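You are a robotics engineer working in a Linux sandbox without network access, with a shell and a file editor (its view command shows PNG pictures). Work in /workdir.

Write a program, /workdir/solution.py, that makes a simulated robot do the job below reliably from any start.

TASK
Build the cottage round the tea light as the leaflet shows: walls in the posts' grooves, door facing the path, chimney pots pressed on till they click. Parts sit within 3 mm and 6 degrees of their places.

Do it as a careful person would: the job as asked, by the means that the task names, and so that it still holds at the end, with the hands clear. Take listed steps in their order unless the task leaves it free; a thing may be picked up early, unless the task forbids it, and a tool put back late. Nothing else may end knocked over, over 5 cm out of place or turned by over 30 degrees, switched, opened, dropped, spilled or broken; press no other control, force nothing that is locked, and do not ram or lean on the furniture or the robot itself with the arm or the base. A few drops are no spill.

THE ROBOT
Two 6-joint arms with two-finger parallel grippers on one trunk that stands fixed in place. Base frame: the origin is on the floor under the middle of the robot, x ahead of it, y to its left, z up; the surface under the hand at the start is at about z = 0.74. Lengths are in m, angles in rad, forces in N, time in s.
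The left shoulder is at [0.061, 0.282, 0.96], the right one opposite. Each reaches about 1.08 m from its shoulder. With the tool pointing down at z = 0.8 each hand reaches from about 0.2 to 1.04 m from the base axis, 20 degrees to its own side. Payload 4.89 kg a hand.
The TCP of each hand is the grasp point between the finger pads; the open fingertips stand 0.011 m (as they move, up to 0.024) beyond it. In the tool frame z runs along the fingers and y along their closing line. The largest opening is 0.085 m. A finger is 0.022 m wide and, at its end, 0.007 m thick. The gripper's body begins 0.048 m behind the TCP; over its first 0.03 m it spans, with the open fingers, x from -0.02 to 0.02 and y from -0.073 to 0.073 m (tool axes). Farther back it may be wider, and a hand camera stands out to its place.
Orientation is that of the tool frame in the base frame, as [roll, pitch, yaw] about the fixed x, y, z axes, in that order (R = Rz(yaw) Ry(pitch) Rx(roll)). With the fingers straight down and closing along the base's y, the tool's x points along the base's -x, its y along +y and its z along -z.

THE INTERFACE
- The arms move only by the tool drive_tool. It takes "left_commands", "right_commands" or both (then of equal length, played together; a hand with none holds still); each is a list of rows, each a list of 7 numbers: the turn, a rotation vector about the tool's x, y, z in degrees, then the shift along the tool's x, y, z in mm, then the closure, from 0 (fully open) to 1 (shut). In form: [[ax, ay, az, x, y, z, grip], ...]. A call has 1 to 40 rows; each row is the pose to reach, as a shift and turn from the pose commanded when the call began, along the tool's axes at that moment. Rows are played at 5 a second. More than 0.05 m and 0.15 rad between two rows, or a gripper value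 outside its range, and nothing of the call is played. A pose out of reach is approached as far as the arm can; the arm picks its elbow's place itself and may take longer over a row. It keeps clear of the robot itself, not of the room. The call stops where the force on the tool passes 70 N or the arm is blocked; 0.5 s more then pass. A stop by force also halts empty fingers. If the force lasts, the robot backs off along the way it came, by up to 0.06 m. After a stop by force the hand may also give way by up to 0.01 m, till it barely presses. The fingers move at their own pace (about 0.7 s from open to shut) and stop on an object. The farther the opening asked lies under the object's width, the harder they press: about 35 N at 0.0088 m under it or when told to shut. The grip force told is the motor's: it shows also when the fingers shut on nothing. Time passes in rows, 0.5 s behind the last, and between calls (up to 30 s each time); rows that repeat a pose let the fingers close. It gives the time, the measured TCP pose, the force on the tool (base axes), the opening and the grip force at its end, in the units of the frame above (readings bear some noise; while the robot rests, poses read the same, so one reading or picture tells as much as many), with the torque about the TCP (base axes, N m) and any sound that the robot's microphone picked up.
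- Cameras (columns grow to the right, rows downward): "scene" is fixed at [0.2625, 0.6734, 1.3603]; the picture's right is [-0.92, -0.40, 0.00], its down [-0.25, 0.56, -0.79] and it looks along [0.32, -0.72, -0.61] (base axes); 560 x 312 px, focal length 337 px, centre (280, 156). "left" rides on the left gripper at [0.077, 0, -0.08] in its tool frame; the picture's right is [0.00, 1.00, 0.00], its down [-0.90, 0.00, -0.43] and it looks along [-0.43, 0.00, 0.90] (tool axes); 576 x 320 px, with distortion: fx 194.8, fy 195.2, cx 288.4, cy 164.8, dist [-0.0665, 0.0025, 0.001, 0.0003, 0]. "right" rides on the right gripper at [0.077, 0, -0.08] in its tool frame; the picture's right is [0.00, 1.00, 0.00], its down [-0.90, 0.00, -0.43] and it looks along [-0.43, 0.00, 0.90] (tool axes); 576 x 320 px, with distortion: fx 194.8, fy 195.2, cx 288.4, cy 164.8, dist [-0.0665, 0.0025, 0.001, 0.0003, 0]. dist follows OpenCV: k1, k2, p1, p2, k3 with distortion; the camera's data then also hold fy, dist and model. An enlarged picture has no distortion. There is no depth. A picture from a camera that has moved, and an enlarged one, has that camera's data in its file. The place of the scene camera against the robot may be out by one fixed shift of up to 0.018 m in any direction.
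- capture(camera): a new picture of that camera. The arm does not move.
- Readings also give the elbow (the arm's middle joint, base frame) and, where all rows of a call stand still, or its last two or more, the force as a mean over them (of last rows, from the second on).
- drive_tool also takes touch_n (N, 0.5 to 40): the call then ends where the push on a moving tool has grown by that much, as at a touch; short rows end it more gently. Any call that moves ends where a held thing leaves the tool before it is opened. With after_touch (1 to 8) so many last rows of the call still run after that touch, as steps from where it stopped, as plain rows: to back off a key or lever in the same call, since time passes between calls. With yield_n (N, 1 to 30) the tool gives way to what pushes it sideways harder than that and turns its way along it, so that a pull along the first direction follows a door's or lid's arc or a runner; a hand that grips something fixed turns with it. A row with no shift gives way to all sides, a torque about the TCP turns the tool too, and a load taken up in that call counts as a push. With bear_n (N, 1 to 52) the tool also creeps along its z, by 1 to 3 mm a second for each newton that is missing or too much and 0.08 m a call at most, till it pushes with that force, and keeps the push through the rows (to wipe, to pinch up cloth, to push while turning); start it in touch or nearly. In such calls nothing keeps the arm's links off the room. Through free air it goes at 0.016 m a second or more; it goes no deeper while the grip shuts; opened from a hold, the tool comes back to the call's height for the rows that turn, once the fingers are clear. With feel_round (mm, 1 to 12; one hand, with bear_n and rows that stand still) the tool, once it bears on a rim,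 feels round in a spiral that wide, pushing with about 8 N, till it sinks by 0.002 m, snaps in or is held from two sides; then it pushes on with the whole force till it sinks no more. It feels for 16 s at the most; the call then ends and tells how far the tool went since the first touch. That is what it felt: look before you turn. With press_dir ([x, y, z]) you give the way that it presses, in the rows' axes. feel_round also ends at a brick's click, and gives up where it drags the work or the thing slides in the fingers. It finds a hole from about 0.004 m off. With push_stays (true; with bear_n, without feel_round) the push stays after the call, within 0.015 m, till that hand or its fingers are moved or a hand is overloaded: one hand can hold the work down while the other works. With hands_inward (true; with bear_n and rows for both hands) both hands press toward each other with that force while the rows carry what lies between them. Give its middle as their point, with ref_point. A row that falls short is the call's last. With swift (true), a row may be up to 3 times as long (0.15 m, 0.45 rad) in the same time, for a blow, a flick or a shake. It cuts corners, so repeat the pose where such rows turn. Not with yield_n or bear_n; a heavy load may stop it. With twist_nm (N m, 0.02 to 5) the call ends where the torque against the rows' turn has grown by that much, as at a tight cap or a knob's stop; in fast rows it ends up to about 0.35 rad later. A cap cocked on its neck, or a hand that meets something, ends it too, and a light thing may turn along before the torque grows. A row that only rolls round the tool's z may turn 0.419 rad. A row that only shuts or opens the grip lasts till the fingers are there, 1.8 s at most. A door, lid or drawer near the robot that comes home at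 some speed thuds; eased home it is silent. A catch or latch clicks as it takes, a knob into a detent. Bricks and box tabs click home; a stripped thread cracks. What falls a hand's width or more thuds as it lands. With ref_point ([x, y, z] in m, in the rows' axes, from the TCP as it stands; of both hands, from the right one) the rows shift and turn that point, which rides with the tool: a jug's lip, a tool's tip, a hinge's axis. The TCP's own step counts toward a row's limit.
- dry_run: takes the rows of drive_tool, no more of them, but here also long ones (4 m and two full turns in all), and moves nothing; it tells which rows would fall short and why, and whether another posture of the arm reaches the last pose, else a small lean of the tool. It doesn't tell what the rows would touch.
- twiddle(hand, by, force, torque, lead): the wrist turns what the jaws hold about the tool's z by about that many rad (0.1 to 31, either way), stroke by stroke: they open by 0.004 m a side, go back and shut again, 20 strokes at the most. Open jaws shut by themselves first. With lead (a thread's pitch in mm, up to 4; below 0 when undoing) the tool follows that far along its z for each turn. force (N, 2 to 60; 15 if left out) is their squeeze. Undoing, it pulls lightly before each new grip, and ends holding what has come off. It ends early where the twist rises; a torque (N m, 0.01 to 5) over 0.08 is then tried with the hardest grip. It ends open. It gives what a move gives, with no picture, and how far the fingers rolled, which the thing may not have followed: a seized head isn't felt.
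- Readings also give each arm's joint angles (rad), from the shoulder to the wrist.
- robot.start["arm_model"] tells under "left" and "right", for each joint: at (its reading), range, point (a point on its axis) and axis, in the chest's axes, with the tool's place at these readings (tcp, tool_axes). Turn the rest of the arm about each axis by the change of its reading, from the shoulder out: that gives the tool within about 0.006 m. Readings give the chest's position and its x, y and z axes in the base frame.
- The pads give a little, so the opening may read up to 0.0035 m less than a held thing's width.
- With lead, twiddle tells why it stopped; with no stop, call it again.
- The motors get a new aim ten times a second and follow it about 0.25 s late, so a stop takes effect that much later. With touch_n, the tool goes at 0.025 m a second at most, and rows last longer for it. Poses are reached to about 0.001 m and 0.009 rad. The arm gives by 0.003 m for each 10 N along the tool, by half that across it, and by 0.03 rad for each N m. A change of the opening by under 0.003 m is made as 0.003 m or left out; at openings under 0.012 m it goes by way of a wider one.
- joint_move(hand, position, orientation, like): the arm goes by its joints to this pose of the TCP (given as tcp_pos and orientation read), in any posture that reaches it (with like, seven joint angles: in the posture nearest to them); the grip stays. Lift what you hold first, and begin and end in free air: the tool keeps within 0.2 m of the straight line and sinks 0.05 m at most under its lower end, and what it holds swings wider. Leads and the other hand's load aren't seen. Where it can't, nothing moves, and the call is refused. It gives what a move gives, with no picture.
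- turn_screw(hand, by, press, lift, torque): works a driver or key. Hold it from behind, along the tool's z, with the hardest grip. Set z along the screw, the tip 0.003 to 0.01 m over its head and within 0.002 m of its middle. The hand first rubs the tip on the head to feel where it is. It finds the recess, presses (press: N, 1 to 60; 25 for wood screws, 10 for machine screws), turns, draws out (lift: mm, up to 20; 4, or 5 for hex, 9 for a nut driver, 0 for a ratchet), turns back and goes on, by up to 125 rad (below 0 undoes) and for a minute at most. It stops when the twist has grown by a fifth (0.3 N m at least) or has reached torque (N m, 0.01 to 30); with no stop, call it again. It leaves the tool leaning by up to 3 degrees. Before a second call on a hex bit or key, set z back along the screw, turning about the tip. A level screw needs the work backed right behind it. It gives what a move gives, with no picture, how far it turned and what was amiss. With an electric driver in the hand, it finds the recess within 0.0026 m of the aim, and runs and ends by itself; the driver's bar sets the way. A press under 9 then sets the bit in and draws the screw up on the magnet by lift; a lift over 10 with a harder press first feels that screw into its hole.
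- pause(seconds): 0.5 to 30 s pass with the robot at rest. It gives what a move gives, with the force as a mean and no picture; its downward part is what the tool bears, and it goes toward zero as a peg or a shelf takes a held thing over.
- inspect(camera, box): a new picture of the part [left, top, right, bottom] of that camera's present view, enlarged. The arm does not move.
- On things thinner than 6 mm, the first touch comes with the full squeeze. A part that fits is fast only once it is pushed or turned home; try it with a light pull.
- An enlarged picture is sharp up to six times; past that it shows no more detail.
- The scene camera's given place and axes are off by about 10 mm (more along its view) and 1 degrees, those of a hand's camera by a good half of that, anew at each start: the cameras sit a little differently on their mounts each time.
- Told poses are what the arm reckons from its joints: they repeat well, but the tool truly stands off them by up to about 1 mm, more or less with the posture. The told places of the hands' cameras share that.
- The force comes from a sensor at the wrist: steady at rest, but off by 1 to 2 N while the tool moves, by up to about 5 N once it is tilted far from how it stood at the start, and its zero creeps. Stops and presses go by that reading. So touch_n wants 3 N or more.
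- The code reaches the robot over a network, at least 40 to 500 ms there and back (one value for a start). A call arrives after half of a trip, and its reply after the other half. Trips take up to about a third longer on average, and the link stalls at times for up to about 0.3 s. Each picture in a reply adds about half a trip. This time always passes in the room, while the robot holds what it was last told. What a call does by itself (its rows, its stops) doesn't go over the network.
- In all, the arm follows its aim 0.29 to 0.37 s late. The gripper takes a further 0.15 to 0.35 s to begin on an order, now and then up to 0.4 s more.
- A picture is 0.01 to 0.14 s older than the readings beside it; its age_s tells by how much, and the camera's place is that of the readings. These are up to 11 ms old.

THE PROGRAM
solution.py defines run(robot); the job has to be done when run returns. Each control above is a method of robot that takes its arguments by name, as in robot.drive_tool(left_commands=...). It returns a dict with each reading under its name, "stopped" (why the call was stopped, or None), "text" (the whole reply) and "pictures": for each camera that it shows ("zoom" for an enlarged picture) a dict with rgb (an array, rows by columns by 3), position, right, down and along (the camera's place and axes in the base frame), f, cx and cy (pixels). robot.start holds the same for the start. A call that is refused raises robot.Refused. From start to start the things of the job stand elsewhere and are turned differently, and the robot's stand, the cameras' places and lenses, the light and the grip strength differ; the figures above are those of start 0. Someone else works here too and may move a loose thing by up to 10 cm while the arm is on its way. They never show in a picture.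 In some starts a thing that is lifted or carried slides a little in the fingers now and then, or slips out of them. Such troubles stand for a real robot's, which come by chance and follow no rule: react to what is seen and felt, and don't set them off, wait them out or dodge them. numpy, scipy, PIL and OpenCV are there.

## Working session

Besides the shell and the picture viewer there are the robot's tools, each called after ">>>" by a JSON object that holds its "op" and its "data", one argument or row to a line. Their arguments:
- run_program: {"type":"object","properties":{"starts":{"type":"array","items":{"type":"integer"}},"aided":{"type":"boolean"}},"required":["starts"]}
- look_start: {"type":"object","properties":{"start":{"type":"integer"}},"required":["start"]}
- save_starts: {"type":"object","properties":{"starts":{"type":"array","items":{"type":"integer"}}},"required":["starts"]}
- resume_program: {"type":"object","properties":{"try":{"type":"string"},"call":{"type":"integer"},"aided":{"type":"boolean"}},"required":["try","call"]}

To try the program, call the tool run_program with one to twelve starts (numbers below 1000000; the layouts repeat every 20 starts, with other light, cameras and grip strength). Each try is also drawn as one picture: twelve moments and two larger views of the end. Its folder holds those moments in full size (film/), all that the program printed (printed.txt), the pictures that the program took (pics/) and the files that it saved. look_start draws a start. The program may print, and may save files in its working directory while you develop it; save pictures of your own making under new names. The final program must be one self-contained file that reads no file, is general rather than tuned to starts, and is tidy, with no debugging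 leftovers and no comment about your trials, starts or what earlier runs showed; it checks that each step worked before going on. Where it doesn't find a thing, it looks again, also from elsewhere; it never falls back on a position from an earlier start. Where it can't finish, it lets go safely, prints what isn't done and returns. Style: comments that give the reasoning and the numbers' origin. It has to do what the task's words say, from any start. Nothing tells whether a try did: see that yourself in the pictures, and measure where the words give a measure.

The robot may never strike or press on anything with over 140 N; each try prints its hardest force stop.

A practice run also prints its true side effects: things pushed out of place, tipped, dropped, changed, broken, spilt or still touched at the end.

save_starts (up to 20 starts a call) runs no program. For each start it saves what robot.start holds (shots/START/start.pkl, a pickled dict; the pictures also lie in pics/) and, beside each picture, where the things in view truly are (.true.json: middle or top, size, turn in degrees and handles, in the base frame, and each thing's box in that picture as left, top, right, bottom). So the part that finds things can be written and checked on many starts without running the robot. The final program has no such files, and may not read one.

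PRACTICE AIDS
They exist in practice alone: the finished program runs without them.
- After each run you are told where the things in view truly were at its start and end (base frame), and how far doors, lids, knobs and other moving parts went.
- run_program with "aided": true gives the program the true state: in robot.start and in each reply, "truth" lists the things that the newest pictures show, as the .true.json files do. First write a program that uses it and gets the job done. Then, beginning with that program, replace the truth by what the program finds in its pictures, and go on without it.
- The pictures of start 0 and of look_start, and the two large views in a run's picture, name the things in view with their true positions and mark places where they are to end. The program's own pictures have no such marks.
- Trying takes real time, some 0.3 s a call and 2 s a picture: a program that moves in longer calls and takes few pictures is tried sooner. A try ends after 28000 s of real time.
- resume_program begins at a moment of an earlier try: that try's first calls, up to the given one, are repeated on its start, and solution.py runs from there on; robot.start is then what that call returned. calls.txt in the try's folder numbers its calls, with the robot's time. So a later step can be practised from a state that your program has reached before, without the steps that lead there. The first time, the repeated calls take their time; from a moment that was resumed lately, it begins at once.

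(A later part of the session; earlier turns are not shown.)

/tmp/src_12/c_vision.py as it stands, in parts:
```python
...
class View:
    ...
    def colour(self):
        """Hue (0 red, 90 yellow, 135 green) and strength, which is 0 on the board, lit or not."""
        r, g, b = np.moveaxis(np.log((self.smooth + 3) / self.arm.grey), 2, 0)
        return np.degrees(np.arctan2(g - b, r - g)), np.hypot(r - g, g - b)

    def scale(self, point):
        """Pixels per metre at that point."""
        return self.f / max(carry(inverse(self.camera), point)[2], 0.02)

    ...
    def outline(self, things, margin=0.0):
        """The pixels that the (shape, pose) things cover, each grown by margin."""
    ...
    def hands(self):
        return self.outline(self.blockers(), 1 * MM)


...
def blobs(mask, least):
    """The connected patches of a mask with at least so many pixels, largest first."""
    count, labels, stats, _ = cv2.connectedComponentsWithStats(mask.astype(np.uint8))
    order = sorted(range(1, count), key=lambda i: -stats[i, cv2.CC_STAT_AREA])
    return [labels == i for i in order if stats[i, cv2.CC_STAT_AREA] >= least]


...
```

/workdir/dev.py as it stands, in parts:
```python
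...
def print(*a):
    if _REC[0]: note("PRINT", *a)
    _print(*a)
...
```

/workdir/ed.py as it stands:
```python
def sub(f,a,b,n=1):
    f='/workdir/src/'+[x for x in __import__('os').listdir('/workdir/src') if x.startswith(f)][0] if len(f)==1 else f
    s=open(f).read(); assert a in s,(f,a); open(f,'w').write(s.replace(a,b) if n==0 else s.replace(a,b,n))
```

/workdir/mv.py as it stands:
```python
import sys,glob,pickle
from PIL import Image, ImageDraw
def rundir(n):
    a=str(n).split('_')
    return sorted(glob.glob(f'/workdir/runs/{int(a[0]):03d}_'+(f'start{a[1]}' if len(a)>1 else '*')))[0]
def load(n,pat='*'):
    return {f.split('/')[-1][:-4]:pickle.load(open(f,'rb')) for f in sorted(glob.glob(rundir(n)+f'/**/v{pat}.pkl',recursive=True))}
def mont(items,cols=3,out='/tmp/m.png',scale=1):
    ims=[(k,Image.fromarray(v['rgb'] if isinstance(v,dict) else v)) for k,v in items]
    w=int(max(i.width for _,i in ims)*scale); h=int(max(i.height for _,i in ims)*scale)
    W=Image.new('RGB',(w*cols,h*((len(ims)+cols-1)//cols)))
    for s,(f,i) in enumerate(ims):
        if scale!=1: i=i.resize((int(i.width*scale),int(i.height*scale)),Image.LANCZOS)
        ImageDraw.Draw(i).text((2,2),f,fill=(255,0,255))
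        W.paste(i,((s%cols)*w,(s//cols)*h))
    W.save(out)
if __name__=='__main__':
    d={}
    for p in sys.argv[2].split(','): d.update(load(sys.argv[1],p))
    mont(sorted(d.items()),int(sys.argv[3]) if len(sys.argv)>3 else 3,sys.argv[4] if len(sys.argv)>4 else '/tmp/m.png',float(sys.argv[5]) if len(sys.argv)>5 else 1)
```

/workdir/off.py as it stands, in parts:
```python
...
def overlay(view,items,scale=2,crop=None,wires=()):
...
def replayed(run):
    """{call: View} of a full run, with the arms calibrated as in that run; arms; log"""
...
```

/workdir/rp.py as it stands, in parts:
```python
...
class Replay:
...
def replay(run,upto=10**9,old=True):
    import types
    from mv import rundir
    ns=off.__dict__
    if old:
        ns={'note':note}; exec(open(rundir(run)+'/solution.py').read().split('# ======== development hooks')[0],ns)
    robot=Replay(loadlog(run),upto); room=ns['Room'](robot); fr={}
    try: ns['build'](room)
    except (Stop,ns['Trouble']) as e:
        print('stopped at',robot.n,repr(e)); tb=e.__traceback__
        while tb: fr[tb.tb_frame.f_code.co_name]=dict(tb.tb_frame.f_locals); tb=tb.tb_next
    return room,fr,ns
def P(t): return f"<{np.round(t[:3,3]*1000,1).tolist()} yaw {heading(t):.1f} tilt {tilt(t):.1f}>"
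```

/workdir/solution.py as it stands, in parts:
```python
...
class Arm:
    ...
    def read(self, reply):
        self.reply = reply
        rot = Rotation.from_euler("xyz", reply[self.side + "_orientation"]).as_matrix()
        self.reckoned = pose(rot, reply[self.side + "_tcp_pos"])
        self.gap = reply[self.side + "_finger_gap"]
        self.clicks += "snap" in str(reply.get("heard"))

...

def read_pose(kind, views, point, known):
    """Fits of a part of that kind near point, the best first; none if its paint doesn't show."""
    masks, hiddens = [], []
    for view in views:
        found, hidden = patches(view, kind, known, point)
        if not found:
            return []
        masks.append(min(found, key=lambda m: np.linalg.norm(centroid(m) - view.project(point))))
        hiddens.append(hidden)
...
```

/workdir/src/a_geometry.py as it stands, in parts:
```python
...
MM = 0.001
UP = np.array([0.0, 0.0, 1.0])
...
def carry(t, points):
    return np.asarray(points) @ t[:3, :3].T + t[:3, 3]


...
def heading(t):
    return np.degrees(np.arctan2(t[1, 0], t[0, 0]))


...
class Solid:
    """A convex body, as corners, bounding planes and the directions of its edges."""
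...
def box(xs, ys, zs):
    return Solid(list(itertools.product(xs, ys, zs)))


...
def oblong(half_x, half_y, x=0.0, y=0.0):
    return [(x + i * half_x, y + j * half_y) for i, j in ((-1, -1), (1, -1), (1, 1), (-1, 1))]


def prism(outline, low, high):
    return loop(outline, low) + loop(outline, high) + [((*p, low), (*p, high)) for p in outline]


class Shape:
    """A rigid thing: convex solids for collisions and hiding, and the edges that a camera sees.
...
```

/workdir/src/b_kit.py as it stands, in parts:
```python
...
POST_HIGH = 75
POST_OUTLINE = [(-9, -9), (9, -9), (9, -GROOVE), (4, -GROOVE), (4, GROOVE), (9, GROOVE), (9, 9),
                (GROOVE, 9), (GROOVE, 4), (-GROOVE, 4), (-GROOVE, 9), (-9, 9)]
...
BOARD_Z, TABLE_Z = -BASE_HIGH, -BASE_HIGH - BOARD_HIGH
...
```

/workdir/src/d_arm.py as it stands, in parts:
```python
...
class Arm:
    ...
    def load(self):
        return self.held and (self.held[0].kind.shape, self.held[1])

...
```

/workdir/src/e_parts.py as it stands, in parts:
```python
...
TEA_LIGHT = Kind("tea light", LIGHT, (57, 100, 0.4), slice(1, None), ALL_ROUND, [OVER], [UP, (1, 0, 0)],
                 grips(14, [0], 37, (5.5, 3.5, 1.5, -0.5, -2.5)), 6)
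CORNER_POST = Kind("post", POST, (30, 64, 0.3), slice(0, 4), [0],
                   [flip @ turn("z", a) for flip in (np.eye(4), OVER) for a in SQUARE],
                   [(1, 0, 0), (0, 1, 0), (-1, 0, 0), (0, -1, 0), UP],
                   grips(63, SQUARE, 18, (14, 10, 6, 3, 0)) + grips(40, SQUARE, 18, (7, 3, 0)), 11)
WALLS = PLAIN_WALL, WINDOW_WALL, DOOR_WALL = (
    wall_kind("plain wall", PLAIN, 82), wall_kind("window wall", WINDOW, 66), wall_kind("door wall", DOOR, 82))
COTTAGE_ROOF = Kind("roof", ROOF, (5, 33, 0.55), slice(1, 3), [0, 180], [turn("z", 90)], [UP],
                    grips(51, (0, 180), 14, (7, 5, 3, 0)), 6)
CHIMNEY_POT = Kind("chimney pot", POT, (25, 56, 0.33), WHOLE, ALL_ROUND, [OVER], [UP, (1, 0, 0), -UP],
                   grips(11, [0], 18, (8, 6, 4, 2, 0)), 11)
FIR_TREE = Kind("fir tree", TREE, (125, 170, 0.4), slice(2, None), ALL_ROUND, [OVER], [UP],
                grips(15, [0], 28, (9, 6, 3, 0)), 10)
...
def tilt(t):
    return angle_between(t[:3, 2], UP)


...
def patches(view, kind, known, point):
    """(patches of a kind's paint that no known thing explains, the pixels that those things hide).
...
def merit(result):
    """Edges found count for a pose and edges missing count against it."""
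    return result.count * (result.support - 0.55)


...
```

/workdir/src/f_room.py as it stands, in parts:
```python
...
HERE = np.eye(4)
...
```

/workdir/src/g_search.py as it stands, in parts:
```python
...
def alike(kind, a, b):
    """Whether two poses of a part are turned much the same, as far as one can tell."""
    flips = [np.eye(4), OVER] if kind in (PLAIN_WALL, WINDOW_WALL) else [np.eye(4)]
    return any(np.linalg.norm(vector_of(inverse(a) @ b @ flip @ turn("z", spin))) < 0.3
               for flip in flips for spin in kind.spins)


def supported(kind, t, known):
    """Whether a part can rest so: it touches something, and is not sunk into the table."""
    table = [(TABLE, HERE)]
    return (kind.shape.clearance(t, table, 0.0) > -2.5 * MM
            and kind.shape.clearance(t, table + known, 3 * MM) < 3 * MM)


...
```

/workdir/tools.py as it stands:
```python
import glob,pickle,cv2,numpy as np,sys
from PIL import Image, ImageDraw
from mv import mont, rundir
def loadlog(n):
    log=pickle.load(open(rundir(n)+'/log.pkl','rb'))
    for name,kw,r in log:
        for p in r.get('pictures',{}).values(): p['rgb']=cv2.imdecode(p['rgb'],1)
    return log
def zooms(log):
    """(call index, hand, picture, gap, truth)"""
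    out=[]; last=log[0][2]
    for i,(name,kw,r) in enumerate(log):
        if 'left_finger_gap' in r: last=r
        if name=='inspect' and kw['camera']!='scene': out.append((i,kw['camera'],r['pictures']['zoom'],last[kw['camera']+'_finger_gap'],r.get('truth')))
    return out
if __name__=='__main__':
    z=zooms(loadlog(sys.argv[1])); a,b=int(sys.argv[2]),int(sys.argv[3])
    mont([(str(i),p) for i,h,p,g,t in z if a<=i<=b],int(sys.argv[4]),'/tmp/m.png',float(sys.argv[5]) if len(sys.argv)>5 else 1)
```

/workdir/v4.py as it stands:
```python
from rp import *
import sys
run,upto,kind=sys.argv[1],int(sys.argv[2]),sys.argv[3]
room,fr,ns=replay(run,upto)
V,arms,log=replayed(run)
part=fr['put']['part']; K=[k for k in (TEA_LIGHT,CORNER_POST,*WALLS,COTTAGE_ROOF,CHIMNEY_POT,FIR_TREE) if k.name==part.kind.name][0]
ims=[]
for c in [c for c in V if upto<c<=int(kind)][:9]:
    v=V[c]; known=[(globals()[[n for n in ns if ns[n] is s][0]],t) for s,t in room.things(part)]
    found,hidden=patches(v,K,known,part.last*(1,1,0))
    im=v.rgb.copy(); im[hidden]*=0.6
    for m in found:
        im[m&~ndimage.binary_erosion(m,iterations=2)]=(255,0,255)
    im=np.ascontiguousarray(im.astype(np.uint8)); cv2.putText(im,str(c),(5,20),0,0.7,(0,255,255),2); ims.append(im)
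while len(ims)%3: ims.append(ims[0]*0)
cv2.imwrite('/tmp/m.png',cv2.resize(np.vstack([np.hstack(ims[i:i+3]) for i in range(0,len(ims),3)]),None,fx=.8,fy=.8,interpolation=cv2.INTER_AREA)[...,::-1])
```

View /tmp/m.png

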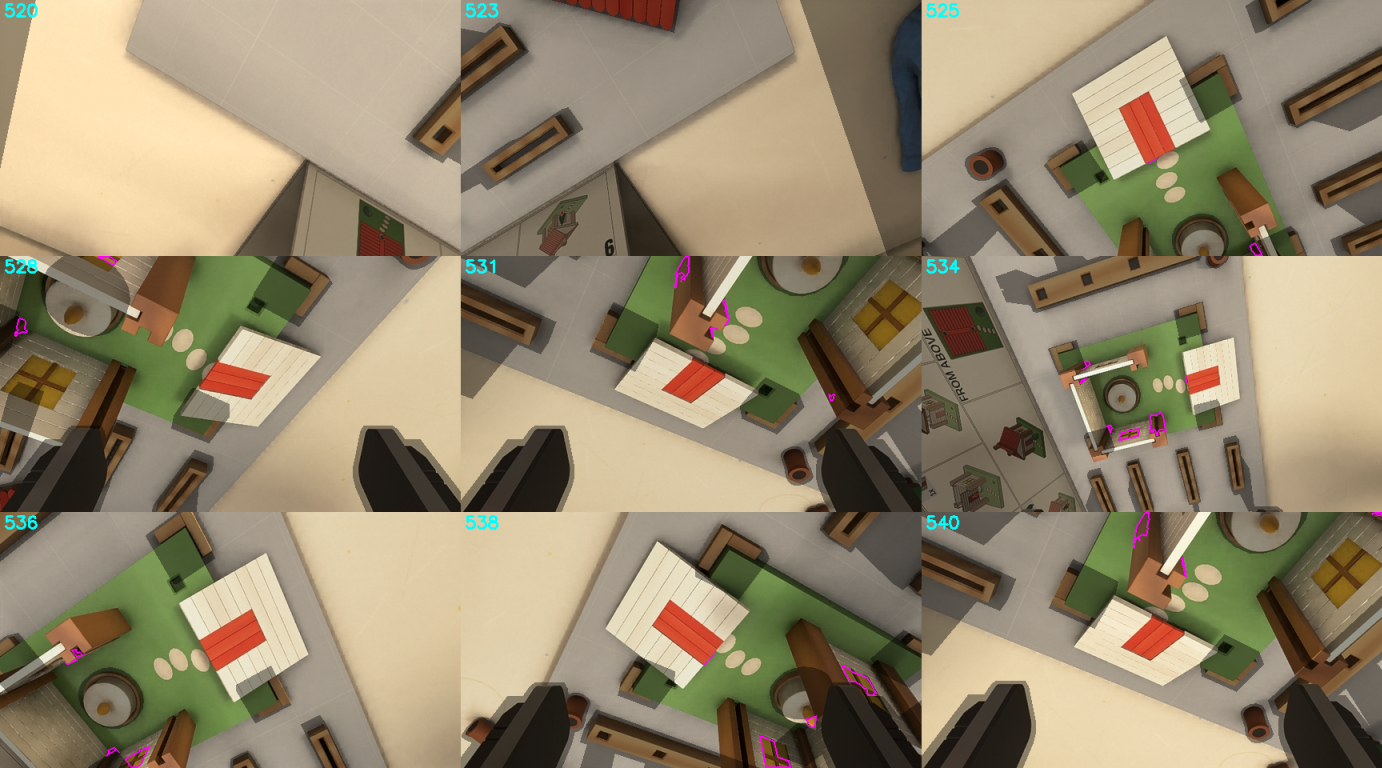

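```bash
cd /workdir && python3 - <<'E'
from ed import sub
sub('/workdir/rp.py',"    robot=Replay(","""    if '_put' not in ns:
        ns['_put']=ns['put']
        def put_(*a):
            try: ns['_put'](*a)
            except ns['Trouble'] as t: print('GIVEN UP',t)
        ns['put']=put_
    robot=Replay(""")
E
time python3 v4.py 15_13 517 549 | tail -1
```

```text
stopped at 518 Stop()
real	2m30.202s
user	4m11.821s
sys	0m1.164s
```

View /tmp/m.png

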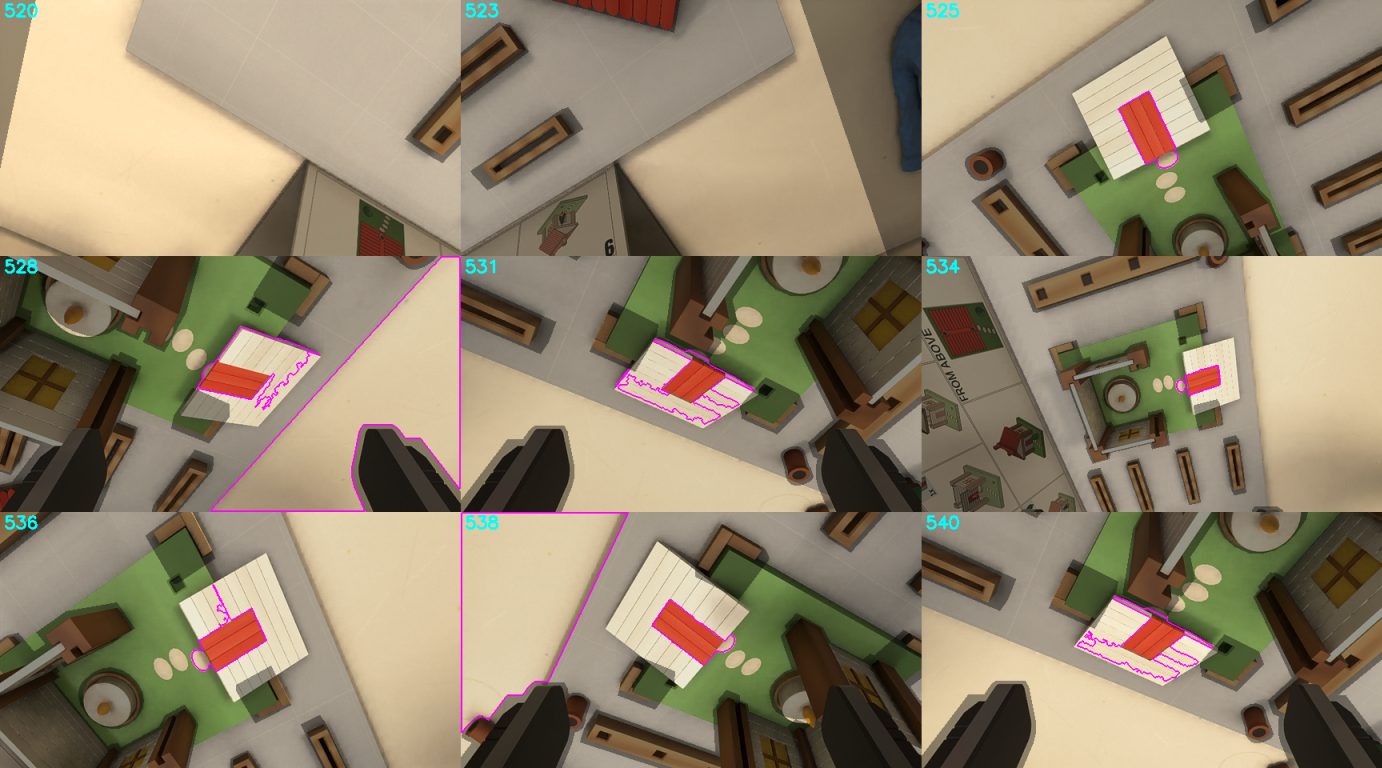

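```bash
cd /workdir && cat > ex.py <<'E'
"""ex.py RUN_START... : extracts the read_pose cases of runs into cases/RUN_START.pkl (by replay)"""
from rp import *
import os
from mv import rundir
os.makedirs('cases',exist_ok=True)
for run in sys.argv[1:]:
    ns={'note':note}; exec(open(rundir(run)+'/solution.py').read().split('# ======== development hooks')[0],ns)
    log=loadlog(run); robot=Replay(log,10**9); cases=[]
    _put=ns['put']
    def put_(*a):
        try: _put(*a)
        except ns['Trouble'] as t: pass
    ns['put']=put_
    names={id(v):k for k,v in ns.items() if isinstance(v,ns['Shape'])}
    vi=ns['View'].__init__
    def init(s,*a): vi(s,*a); s.call=robot.n
    ns['View'].__init__=init
    rp_=ns['read_pose']
    def read_pose(kind,views,point,known,*a):
        cases.append(dict(kind=kind.name,calls=[v.call for v in views],point=point,known=[(names[id(s)],t) for s,t in known],n=robot.n))
        return rp_(kind,views,point,known,*a)
    ns['read_pose']=read_pose
    room=ns['Room'](robot)
    try: ns['build'](room)
    except (Stop,ns['Trouble']) as e: print(run,'stopped',robot.n,repr(e))
    pickle.dump(cases,open(f'cases/{run}.pkl','wb')); print(run,len(cases))
E
export OMP_NUM_THREADS=1 OPENBLAS_NUM_THREADS=1; (python3 ex.py 15_13 14_8 > /tmp/ex1.txt 2>&1 &  python3 ex.py 15_14 15_15 14_10 13_7 13_8 13_9 > /tmp/ex2.txt 2>&1; wait); grep -v trying /tmp/ex1.txt /tmp/ex2.txt | tail -30
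```

```text
/tmp/ex1.txt:the left camera finds no place to look from; looking elsewhere
/tmp/ex1.txt:15_13 52
/tmp/ex1.txt:14_8 8
/tmp/ex2.txt:15_14 stopped 259 Stop()
/tmp/ex2.txt:15_14 17
/tmp/ex2.txt:15_15 stopped 231 Stop()
/tmp/ex2.txt:15_15 13
/tmp/ex2.txt:14_10 10
/tmp/ex2.txt:13_7 stopped 395 Stop()
/tmp/ex2.txt:13_7 10
/tmp/ex2.txt:13_8 10
/tmp/ex2.txt:13_9 11
```

```bash
cd /workdir && python3 - <<'E'
from ed import sub
sub('b','''             lines=prism(POST_OUTLINE, 0, POST_HIGH))''','''             lines=prism(POST_OUTLINE, 0, POST_HIGH) + prism(oblong(5, 5), -9, 0))''')
sub('b','''PLATE = Shape(''','''BOARD = Shape([box((-153, 153), (-378, 378), (BOARD_Z - 1, BOARD_Z))])
PATH = Shape([box((-92, -8), (-15, 15), (-1, 0))])
PLATE = Shape(''')
sub('e','''    def mask(self, view):
        hue, strength = view.colour
        return (self.colour[0] < hue) & (hue < self.colour[1]) & (strength > self.colour[2])
''','')
sub('e','''    hidden = view.outline([thing for thing in known if thing[0] is not PLATE], 1.5 * MM) | view.hands()
    size = kind.paint_radius * view.scale(point)
    mask = kind.mask(view) & ~hidden
    if size > 15:
        mask = ndimage.binary_opening(mask, iterations=1)
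    found = [ndimage.binary_fill_holes(m) for m in blobs(mask, max(4, 0.12 * size ** 2))]
    return [m for m in found if np.ptp(np.argwhere(m), axis=0).max() < 3.2 * size + 2], hidden
''','''    hidden = view.outline([thing for thing in known if thing[0] is not PLATE], 1.5 * MM) | view.hands()
    size = kind.paint_radius * view.scale(point)
    hue, strength = view.colour
    mask = (kind.colour[0] < hue) & (hue < kind.colour[1]) & (strength > kind.colour[2])
    if kind in WALLS:
        # The table and the path are as pale as a wall. Full light bleaches it, above the board's grey.
        hidden |= view.outline([(PATH, HERE)]) | ~view.outline([(BOARD, HERE)])
        bright = view.smooth[..., 0]
        grey = bright[~hidden & (strength < kind.colour[2])]
        mask |= bright > 1.17 * np.median(np.r_[grey, 255])
    mask &= ~hidden
    if size > 15:
        mask = ndimage.binary_opening(mask, iterations=1 + (size > 60))
    # A part that lies across a known thing shows on both sides of it.
    joined = mask | hidden & (ndimage.distance_transform_edt(~mask) < 0.35 * size)
    found = [ndimage.binary_fill_holes(m & mask) for m in blobs(joined, 4)]
    found = [m for m in found if m.sum() >= max(4, 0.12 * size ** 2)
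             and np.ptp(np.argwhere(m), axis=0).max() < 3.2 * size + 2]
    return sorted(found, key=np.sum, reverse=True), hidden
''')
sub('f','HERE = np.eye(4)\n','')
sub('a','UP = np.array([0.0, 0.0, 1.0])\n','UP = np.array([0.0, 0.0, 1.0])\nHERE = np.eye(4)  # the pose of what is fixed in the work frame\n')
E
cat > cs.py <<'E'
"""case tools"""
from off import *
KINDS={k.name:k for k in (TEA_LIGHT,CORNER_POST,*WALLS,COTTAGE_ROOF,CHIMNEY_POT,FIR_TREE)}
def P(t): return f"<{np.round(t[:3,3]*1000,1).tolist()} yaw {heading(t):.1f} tilt {tilt(t):.1f}>"
def cases(run):
    V,arms,log=replayed(run)
    post=sorted([t['centre'] for n,kw,r in log[:60] for t in (r.get('truth') or []) if 'post' in t['name']])[0]; B=np.array([post[0]+0.09,post[1]+0.14,0.766])
    for c in pickle.load(open(f'/workdir/cases/{run}.pkl','rb')):
        c['kind']=KINDS[c['kind']]; c['views']=[V[i] for i in c['calls']]; c['known']=[(globals()[n],t) for n,t in c['known']]
        tr=[t for i in range(c['n'],max(0,c['n']-30),-1) for t in (log[i][2].get('truth') or []) if c['kind'].name in t['name']]
        c['true']=min(((np.array(t['centre'])-B,t['tilt']) for t in tr[:12]),key=lambda q:np.linalg.norm(q[0]-c['point']),default=(np.zeros(3),0))
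        yield c
def masks_image(c,extra=()):
    ims=[]
    for v,n in zip(c['views'],c['calls']):
        found,hidden=patches(v,c['kind'],c['known'],c['point'])
        im=overlay(v,extra,scale=1).astype(float); im[hidden]*=0.7
        for m in found: im[m&~ndimage.binary_erosion(m,iterations=2)]=(255,0,255)
        im=np.ascontiguousarray(im.astype(np.uint8)); cv2.putText(im,str(n),(5,20),0,0.7,(0,255,255),2); ims.append(im)
    return ims
def grid(ims,cols=3,f=0.8):
    ims=list(ims)
    while len(ims)%cols: ims.append(ims[0]*0)
    cv2.imwrite('/tmp/m.png',cv2.resize(np.vstack([np.hstack(ims[i:i+cols]) for i in range(0,len(ims),cols)]),None,fx=f,fy=f,interpolation=cv2.INTER_AREA)[...,::-1])
def judge(c):
    t0=time.time(); k=c['kind']
    fits=[f for f in read_pose(k,c['views'],c['point'],c['known']) if supported(k,f.pose,c['known'])]
    if not fits: print(c['calls'],k.name,'NONE'); return None
    b=fits[0]; riv=[f for f in fits if not alike(k,f.pose,b.pose)]
    print(c['calls'],k.name,P(b.pose),f'{b.support:.2f}',[round(merit(f)) for f in [b]+riv[:1]],'err',np.round((carry(b.pose,k.shape.middle)-c['true'][0])*1000),c['true'][1],f'{time.time()-t0:.0f}s')
    return b
E
cat > v5.py <<'E'
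from cs import *
ims={}
for run in ('15_13','14_8','13_9'):
    for c in cases(run):
        if c['kind'] in WALLS and len(c['views'])==2:
            b=judge(c)
            for n,im in zip(c['calls'],masks_image(c,[(c['kind'].shape,b.pose)] if b else [])): ims[run,n]=im
grid(list(ims.values())[:24],4,0.65)
E
python3 v5.py
```

```text
[361, 363] window wall <[-40.0, 21.1, 73.8] yaw -22.2 tilt 179.6> 0.86 [100, -22] err [-0. -0. -0.] 0 3s
[369, 371] window wall <[-40.1, 21.2, -0.1] yaw 157.8 tilt 0.1> 0.92 [131, -66] err [-0.  0. -0.] 0 3s
[391, 393] window wall <[79.4, -202.8, -12.6] yaw -0.1 tilt 90.6> 0.89 [120, 0] err [ 0.  0. -0.] 90 3s
[405, 407] window wall <[19.0, -161.9, -12.5] yaw 5.3 tilt 90.3> 0.90 [126, 0] err [0. 0. 0.] 90 3s
[451, 453] window wall <[149.7, 149.6, -0.6] yaw 107.7 tilt 90.1> 0.97 [156, 50] err [-1.  0.  0.] 90 3s
[472, 474] window wall <[80.3, -277.0, -13.2] yaw -179.2 tilt 89.6> 0.89 [123, 1] err [-0. -0.  0.] 90 3s
[525, 528] door wall <[-62.8, 7.7, 13.3] yaw 88.2 tilt 110.8> 0.91 [130, 84] err [1. 0. 0.] 111 3s
[536, 538] door wall <[-63.2, 7.9, 13.0] yaw 88.1 tilt 110.7> 0.91 [122, 72] err [ 0.  0. -0.] 111 3s
[544, 546] door wall <[-62.8, 8.1, 13.3] yaw 88.2 tilt 110.7> 0.93 [136, 87] err [1. 0. 0.] 111 3s
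[278, 280] window wall NONE
[299, 301] window wall <[-68.8, 280.5, -12.4] yaw 89.7 tilt 90.1> 0.91 [115, 15] err [ 0. -0.  1.] 90 3s
[239, 241] window wall NONE
[239, 243] window wall NONE
[239, 245] window wall <[156.0, -15.0, -13.0] yaw 52.1 tilt 90.0> 0.00 [0, 0] err [101. -38. -50.] 0 0s
[251, 253] window wall <[25.5, 45.4, -0.1] yaw 179.7 tilt 0.4> 0.86 [64, 47] err [-0. -0. -0.] 0 3s
```

View /tmp/m.png

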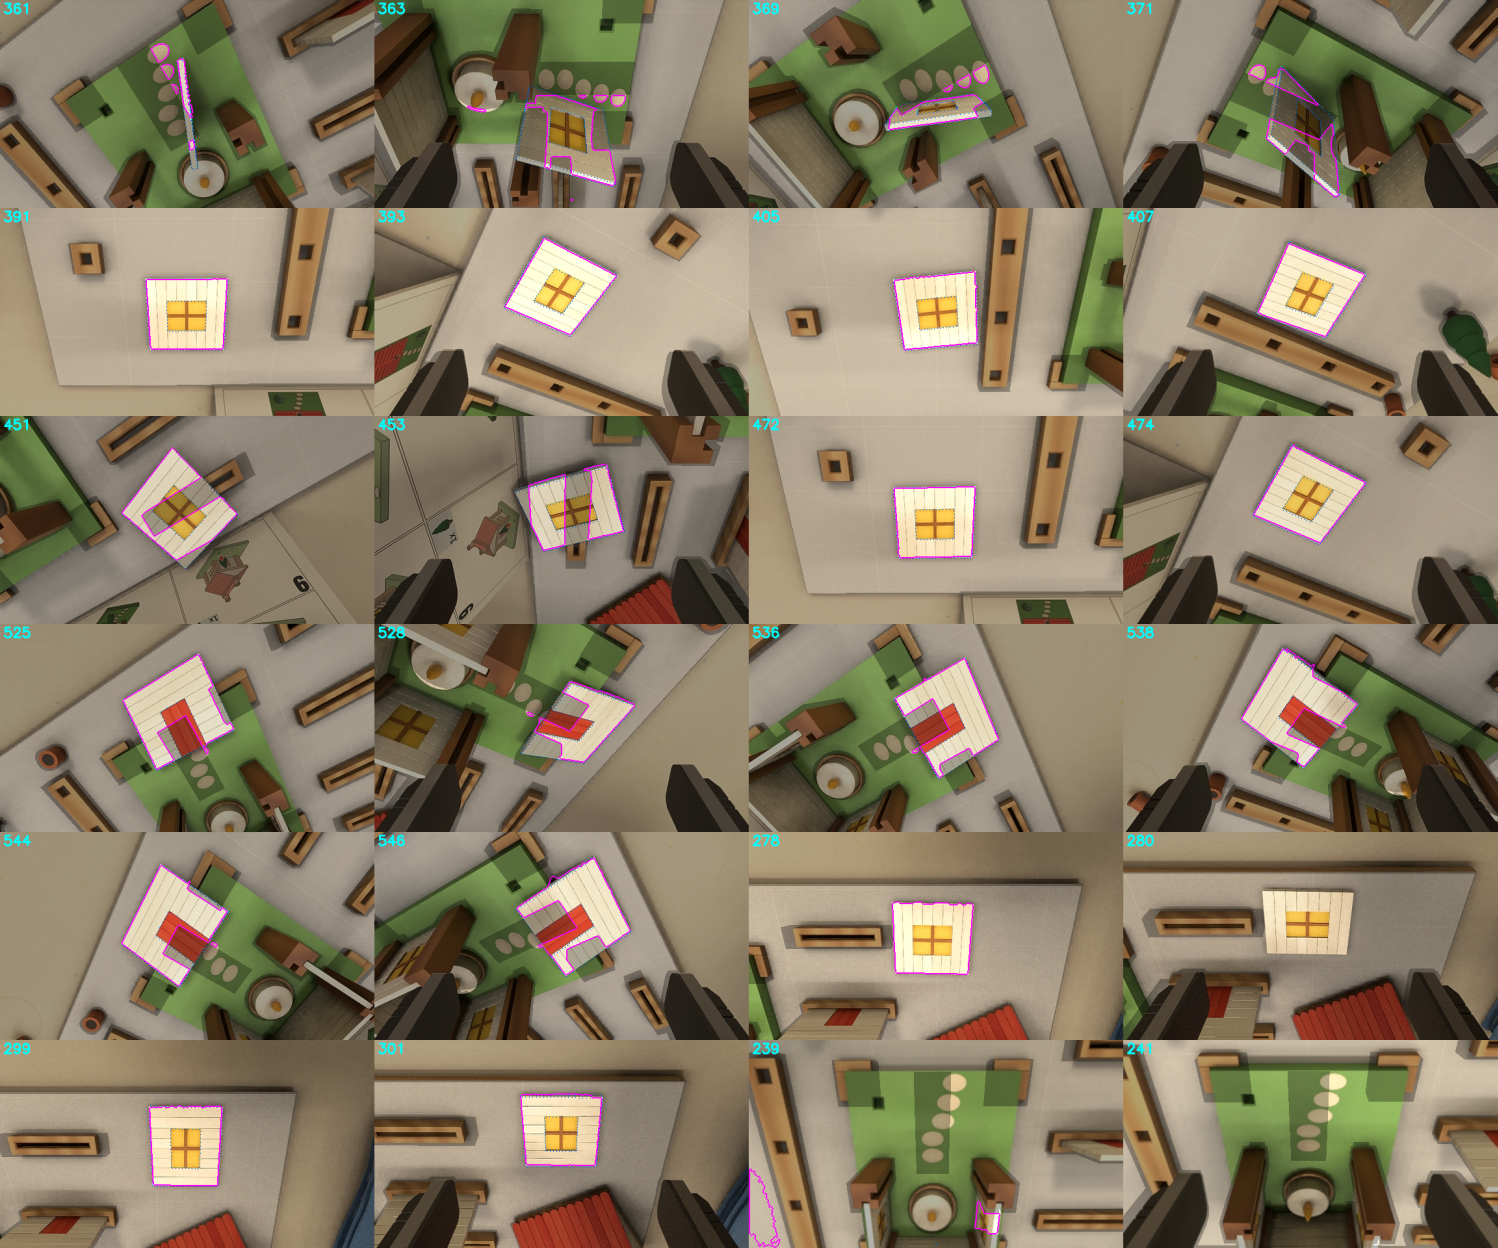

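```bash
cd /workdir && python3 - <<'E'
from ed import sub
sub('b','''BOARD = Shape([box((-153, 153), (-378, 378), (BOARD_Z - 1, BOARD_Z))])
PATH = Shape([box((-92, -8), (-15, 15), (-1, 0))])
''','''PATH = Shape([Solid([(x, y + side, z) for x, y in ((-92, 16), (-8, -3)) for side in (-16, 16) for z in (-1, 0)])])
''')
sub('e','''        # The table and the path are as pale as a wall. Full light bleaches it, above the board's grey.
        hidden |= view.outline([(PATH, HERE)]) | ~view.outline([(BOARD, HERE)])
        bright = view.smooth[..., 0]
        grey = bright[~hidden & (strength < kind.colour[2])]
        mask |= bright > 1.17 * np.median(np.r_[grey, 255])
''','''        # Full light bleaches a wall, but then it is brighter than the grey board. The path is as
        # pale, and so is the table, which is told by its wide stretches without any plank lines.
        hidden |= view.outline([(PATH, HERE)])
        red = view.smooth[..., 0]
        mask |= red > 1.17 * np.median(np.r_[red[~hidden & (strength < kind.colour[2])], 255])
        even = ndimage.gaussian_gradient_magnitude(np.log(red + 10), 1) < 0.015
        for stretch in blobs(even, 2.5 * size ** 2):
            mask &= ~ndimage.binary_dilation(stretch, iterations=2)
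''')
E
python3 v5.py
```

```text
[361, 363] window wall <[-17.8, -8.2, -2.9] yaw 90.3 tilt 89.5> 0.00 [0, -56] err [-15. -29. -40.] 0 3s
[369, 371] window wall <[-40.0, 21.2, 73.9] yaw 157.8 tilt 179.9> 0.92 [131, 13] err [-0.  0. -0.] 0 3s
[391, 393] window wall <[79.4, -202.8, -12.6] yaw -0.1 tilt 90.6> 0.89 [120, 0] err [ 0.  0. -0.] 90 3s
[405, 407] window wall <[19.0, -161.9, -12.5] yaw 5.3 tilt 90.3> 0.90 [126, 0] err [0. 0. 0.] 90 3s
[451, 453] window wall NONE
[472, 474] window wall <[80.3, -277.0, -13.2] yaw -179.2 tilt 89.6> 0.89 [123, 1] err [-0. -0.  0.] 90 3s
[525, 528] door wall <[-62.8, 7.7, 13.3] yaw 88.2 tilt 110.8> 0.91 [130, 84] err [1. 0. 0.] 111 3s
[536, 538] door wall <[-63.2, 7.9, 13.0] yaw 88.1 tilt 110.7> 0.90 [122, 72] err [ 0.  0. -0.] 111 3s
[544, 546] door wall <[-62.8, 8.1, 13.3] yaw 88.2 tilt 110.7> 0.93 [137, 86] err [1. 0. 0.] 111 3s
[278, 280] window wall <[-105.3, 282.1, -12.9] yaw -1.3 tilt 89.9> 0.89 [110, -112] err [-0.  0.  0.] 90 3s
[299, 301] window wall <[-142.8, 280.9, -12.5] yaw 89.7 tilt 89.9> 0.91 [115, 17] err [ 0. -0.  1.] 90 3s
[239, 241] window wall NONE
[239, 243] window wall NONE
[239, 245] window wall <[156.0, -15.0, -13.0] yaw 52.1 tilt 90.0> 0.00 [0, 0] err [101. -38. -50.] 0 0s
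[251, 253] window wall <[25.5, 45.4, -0.1] yaw 179.7 tilt 0.4> 0.86 [64, 47] err [-0. -0. -0.] 0 3s
```

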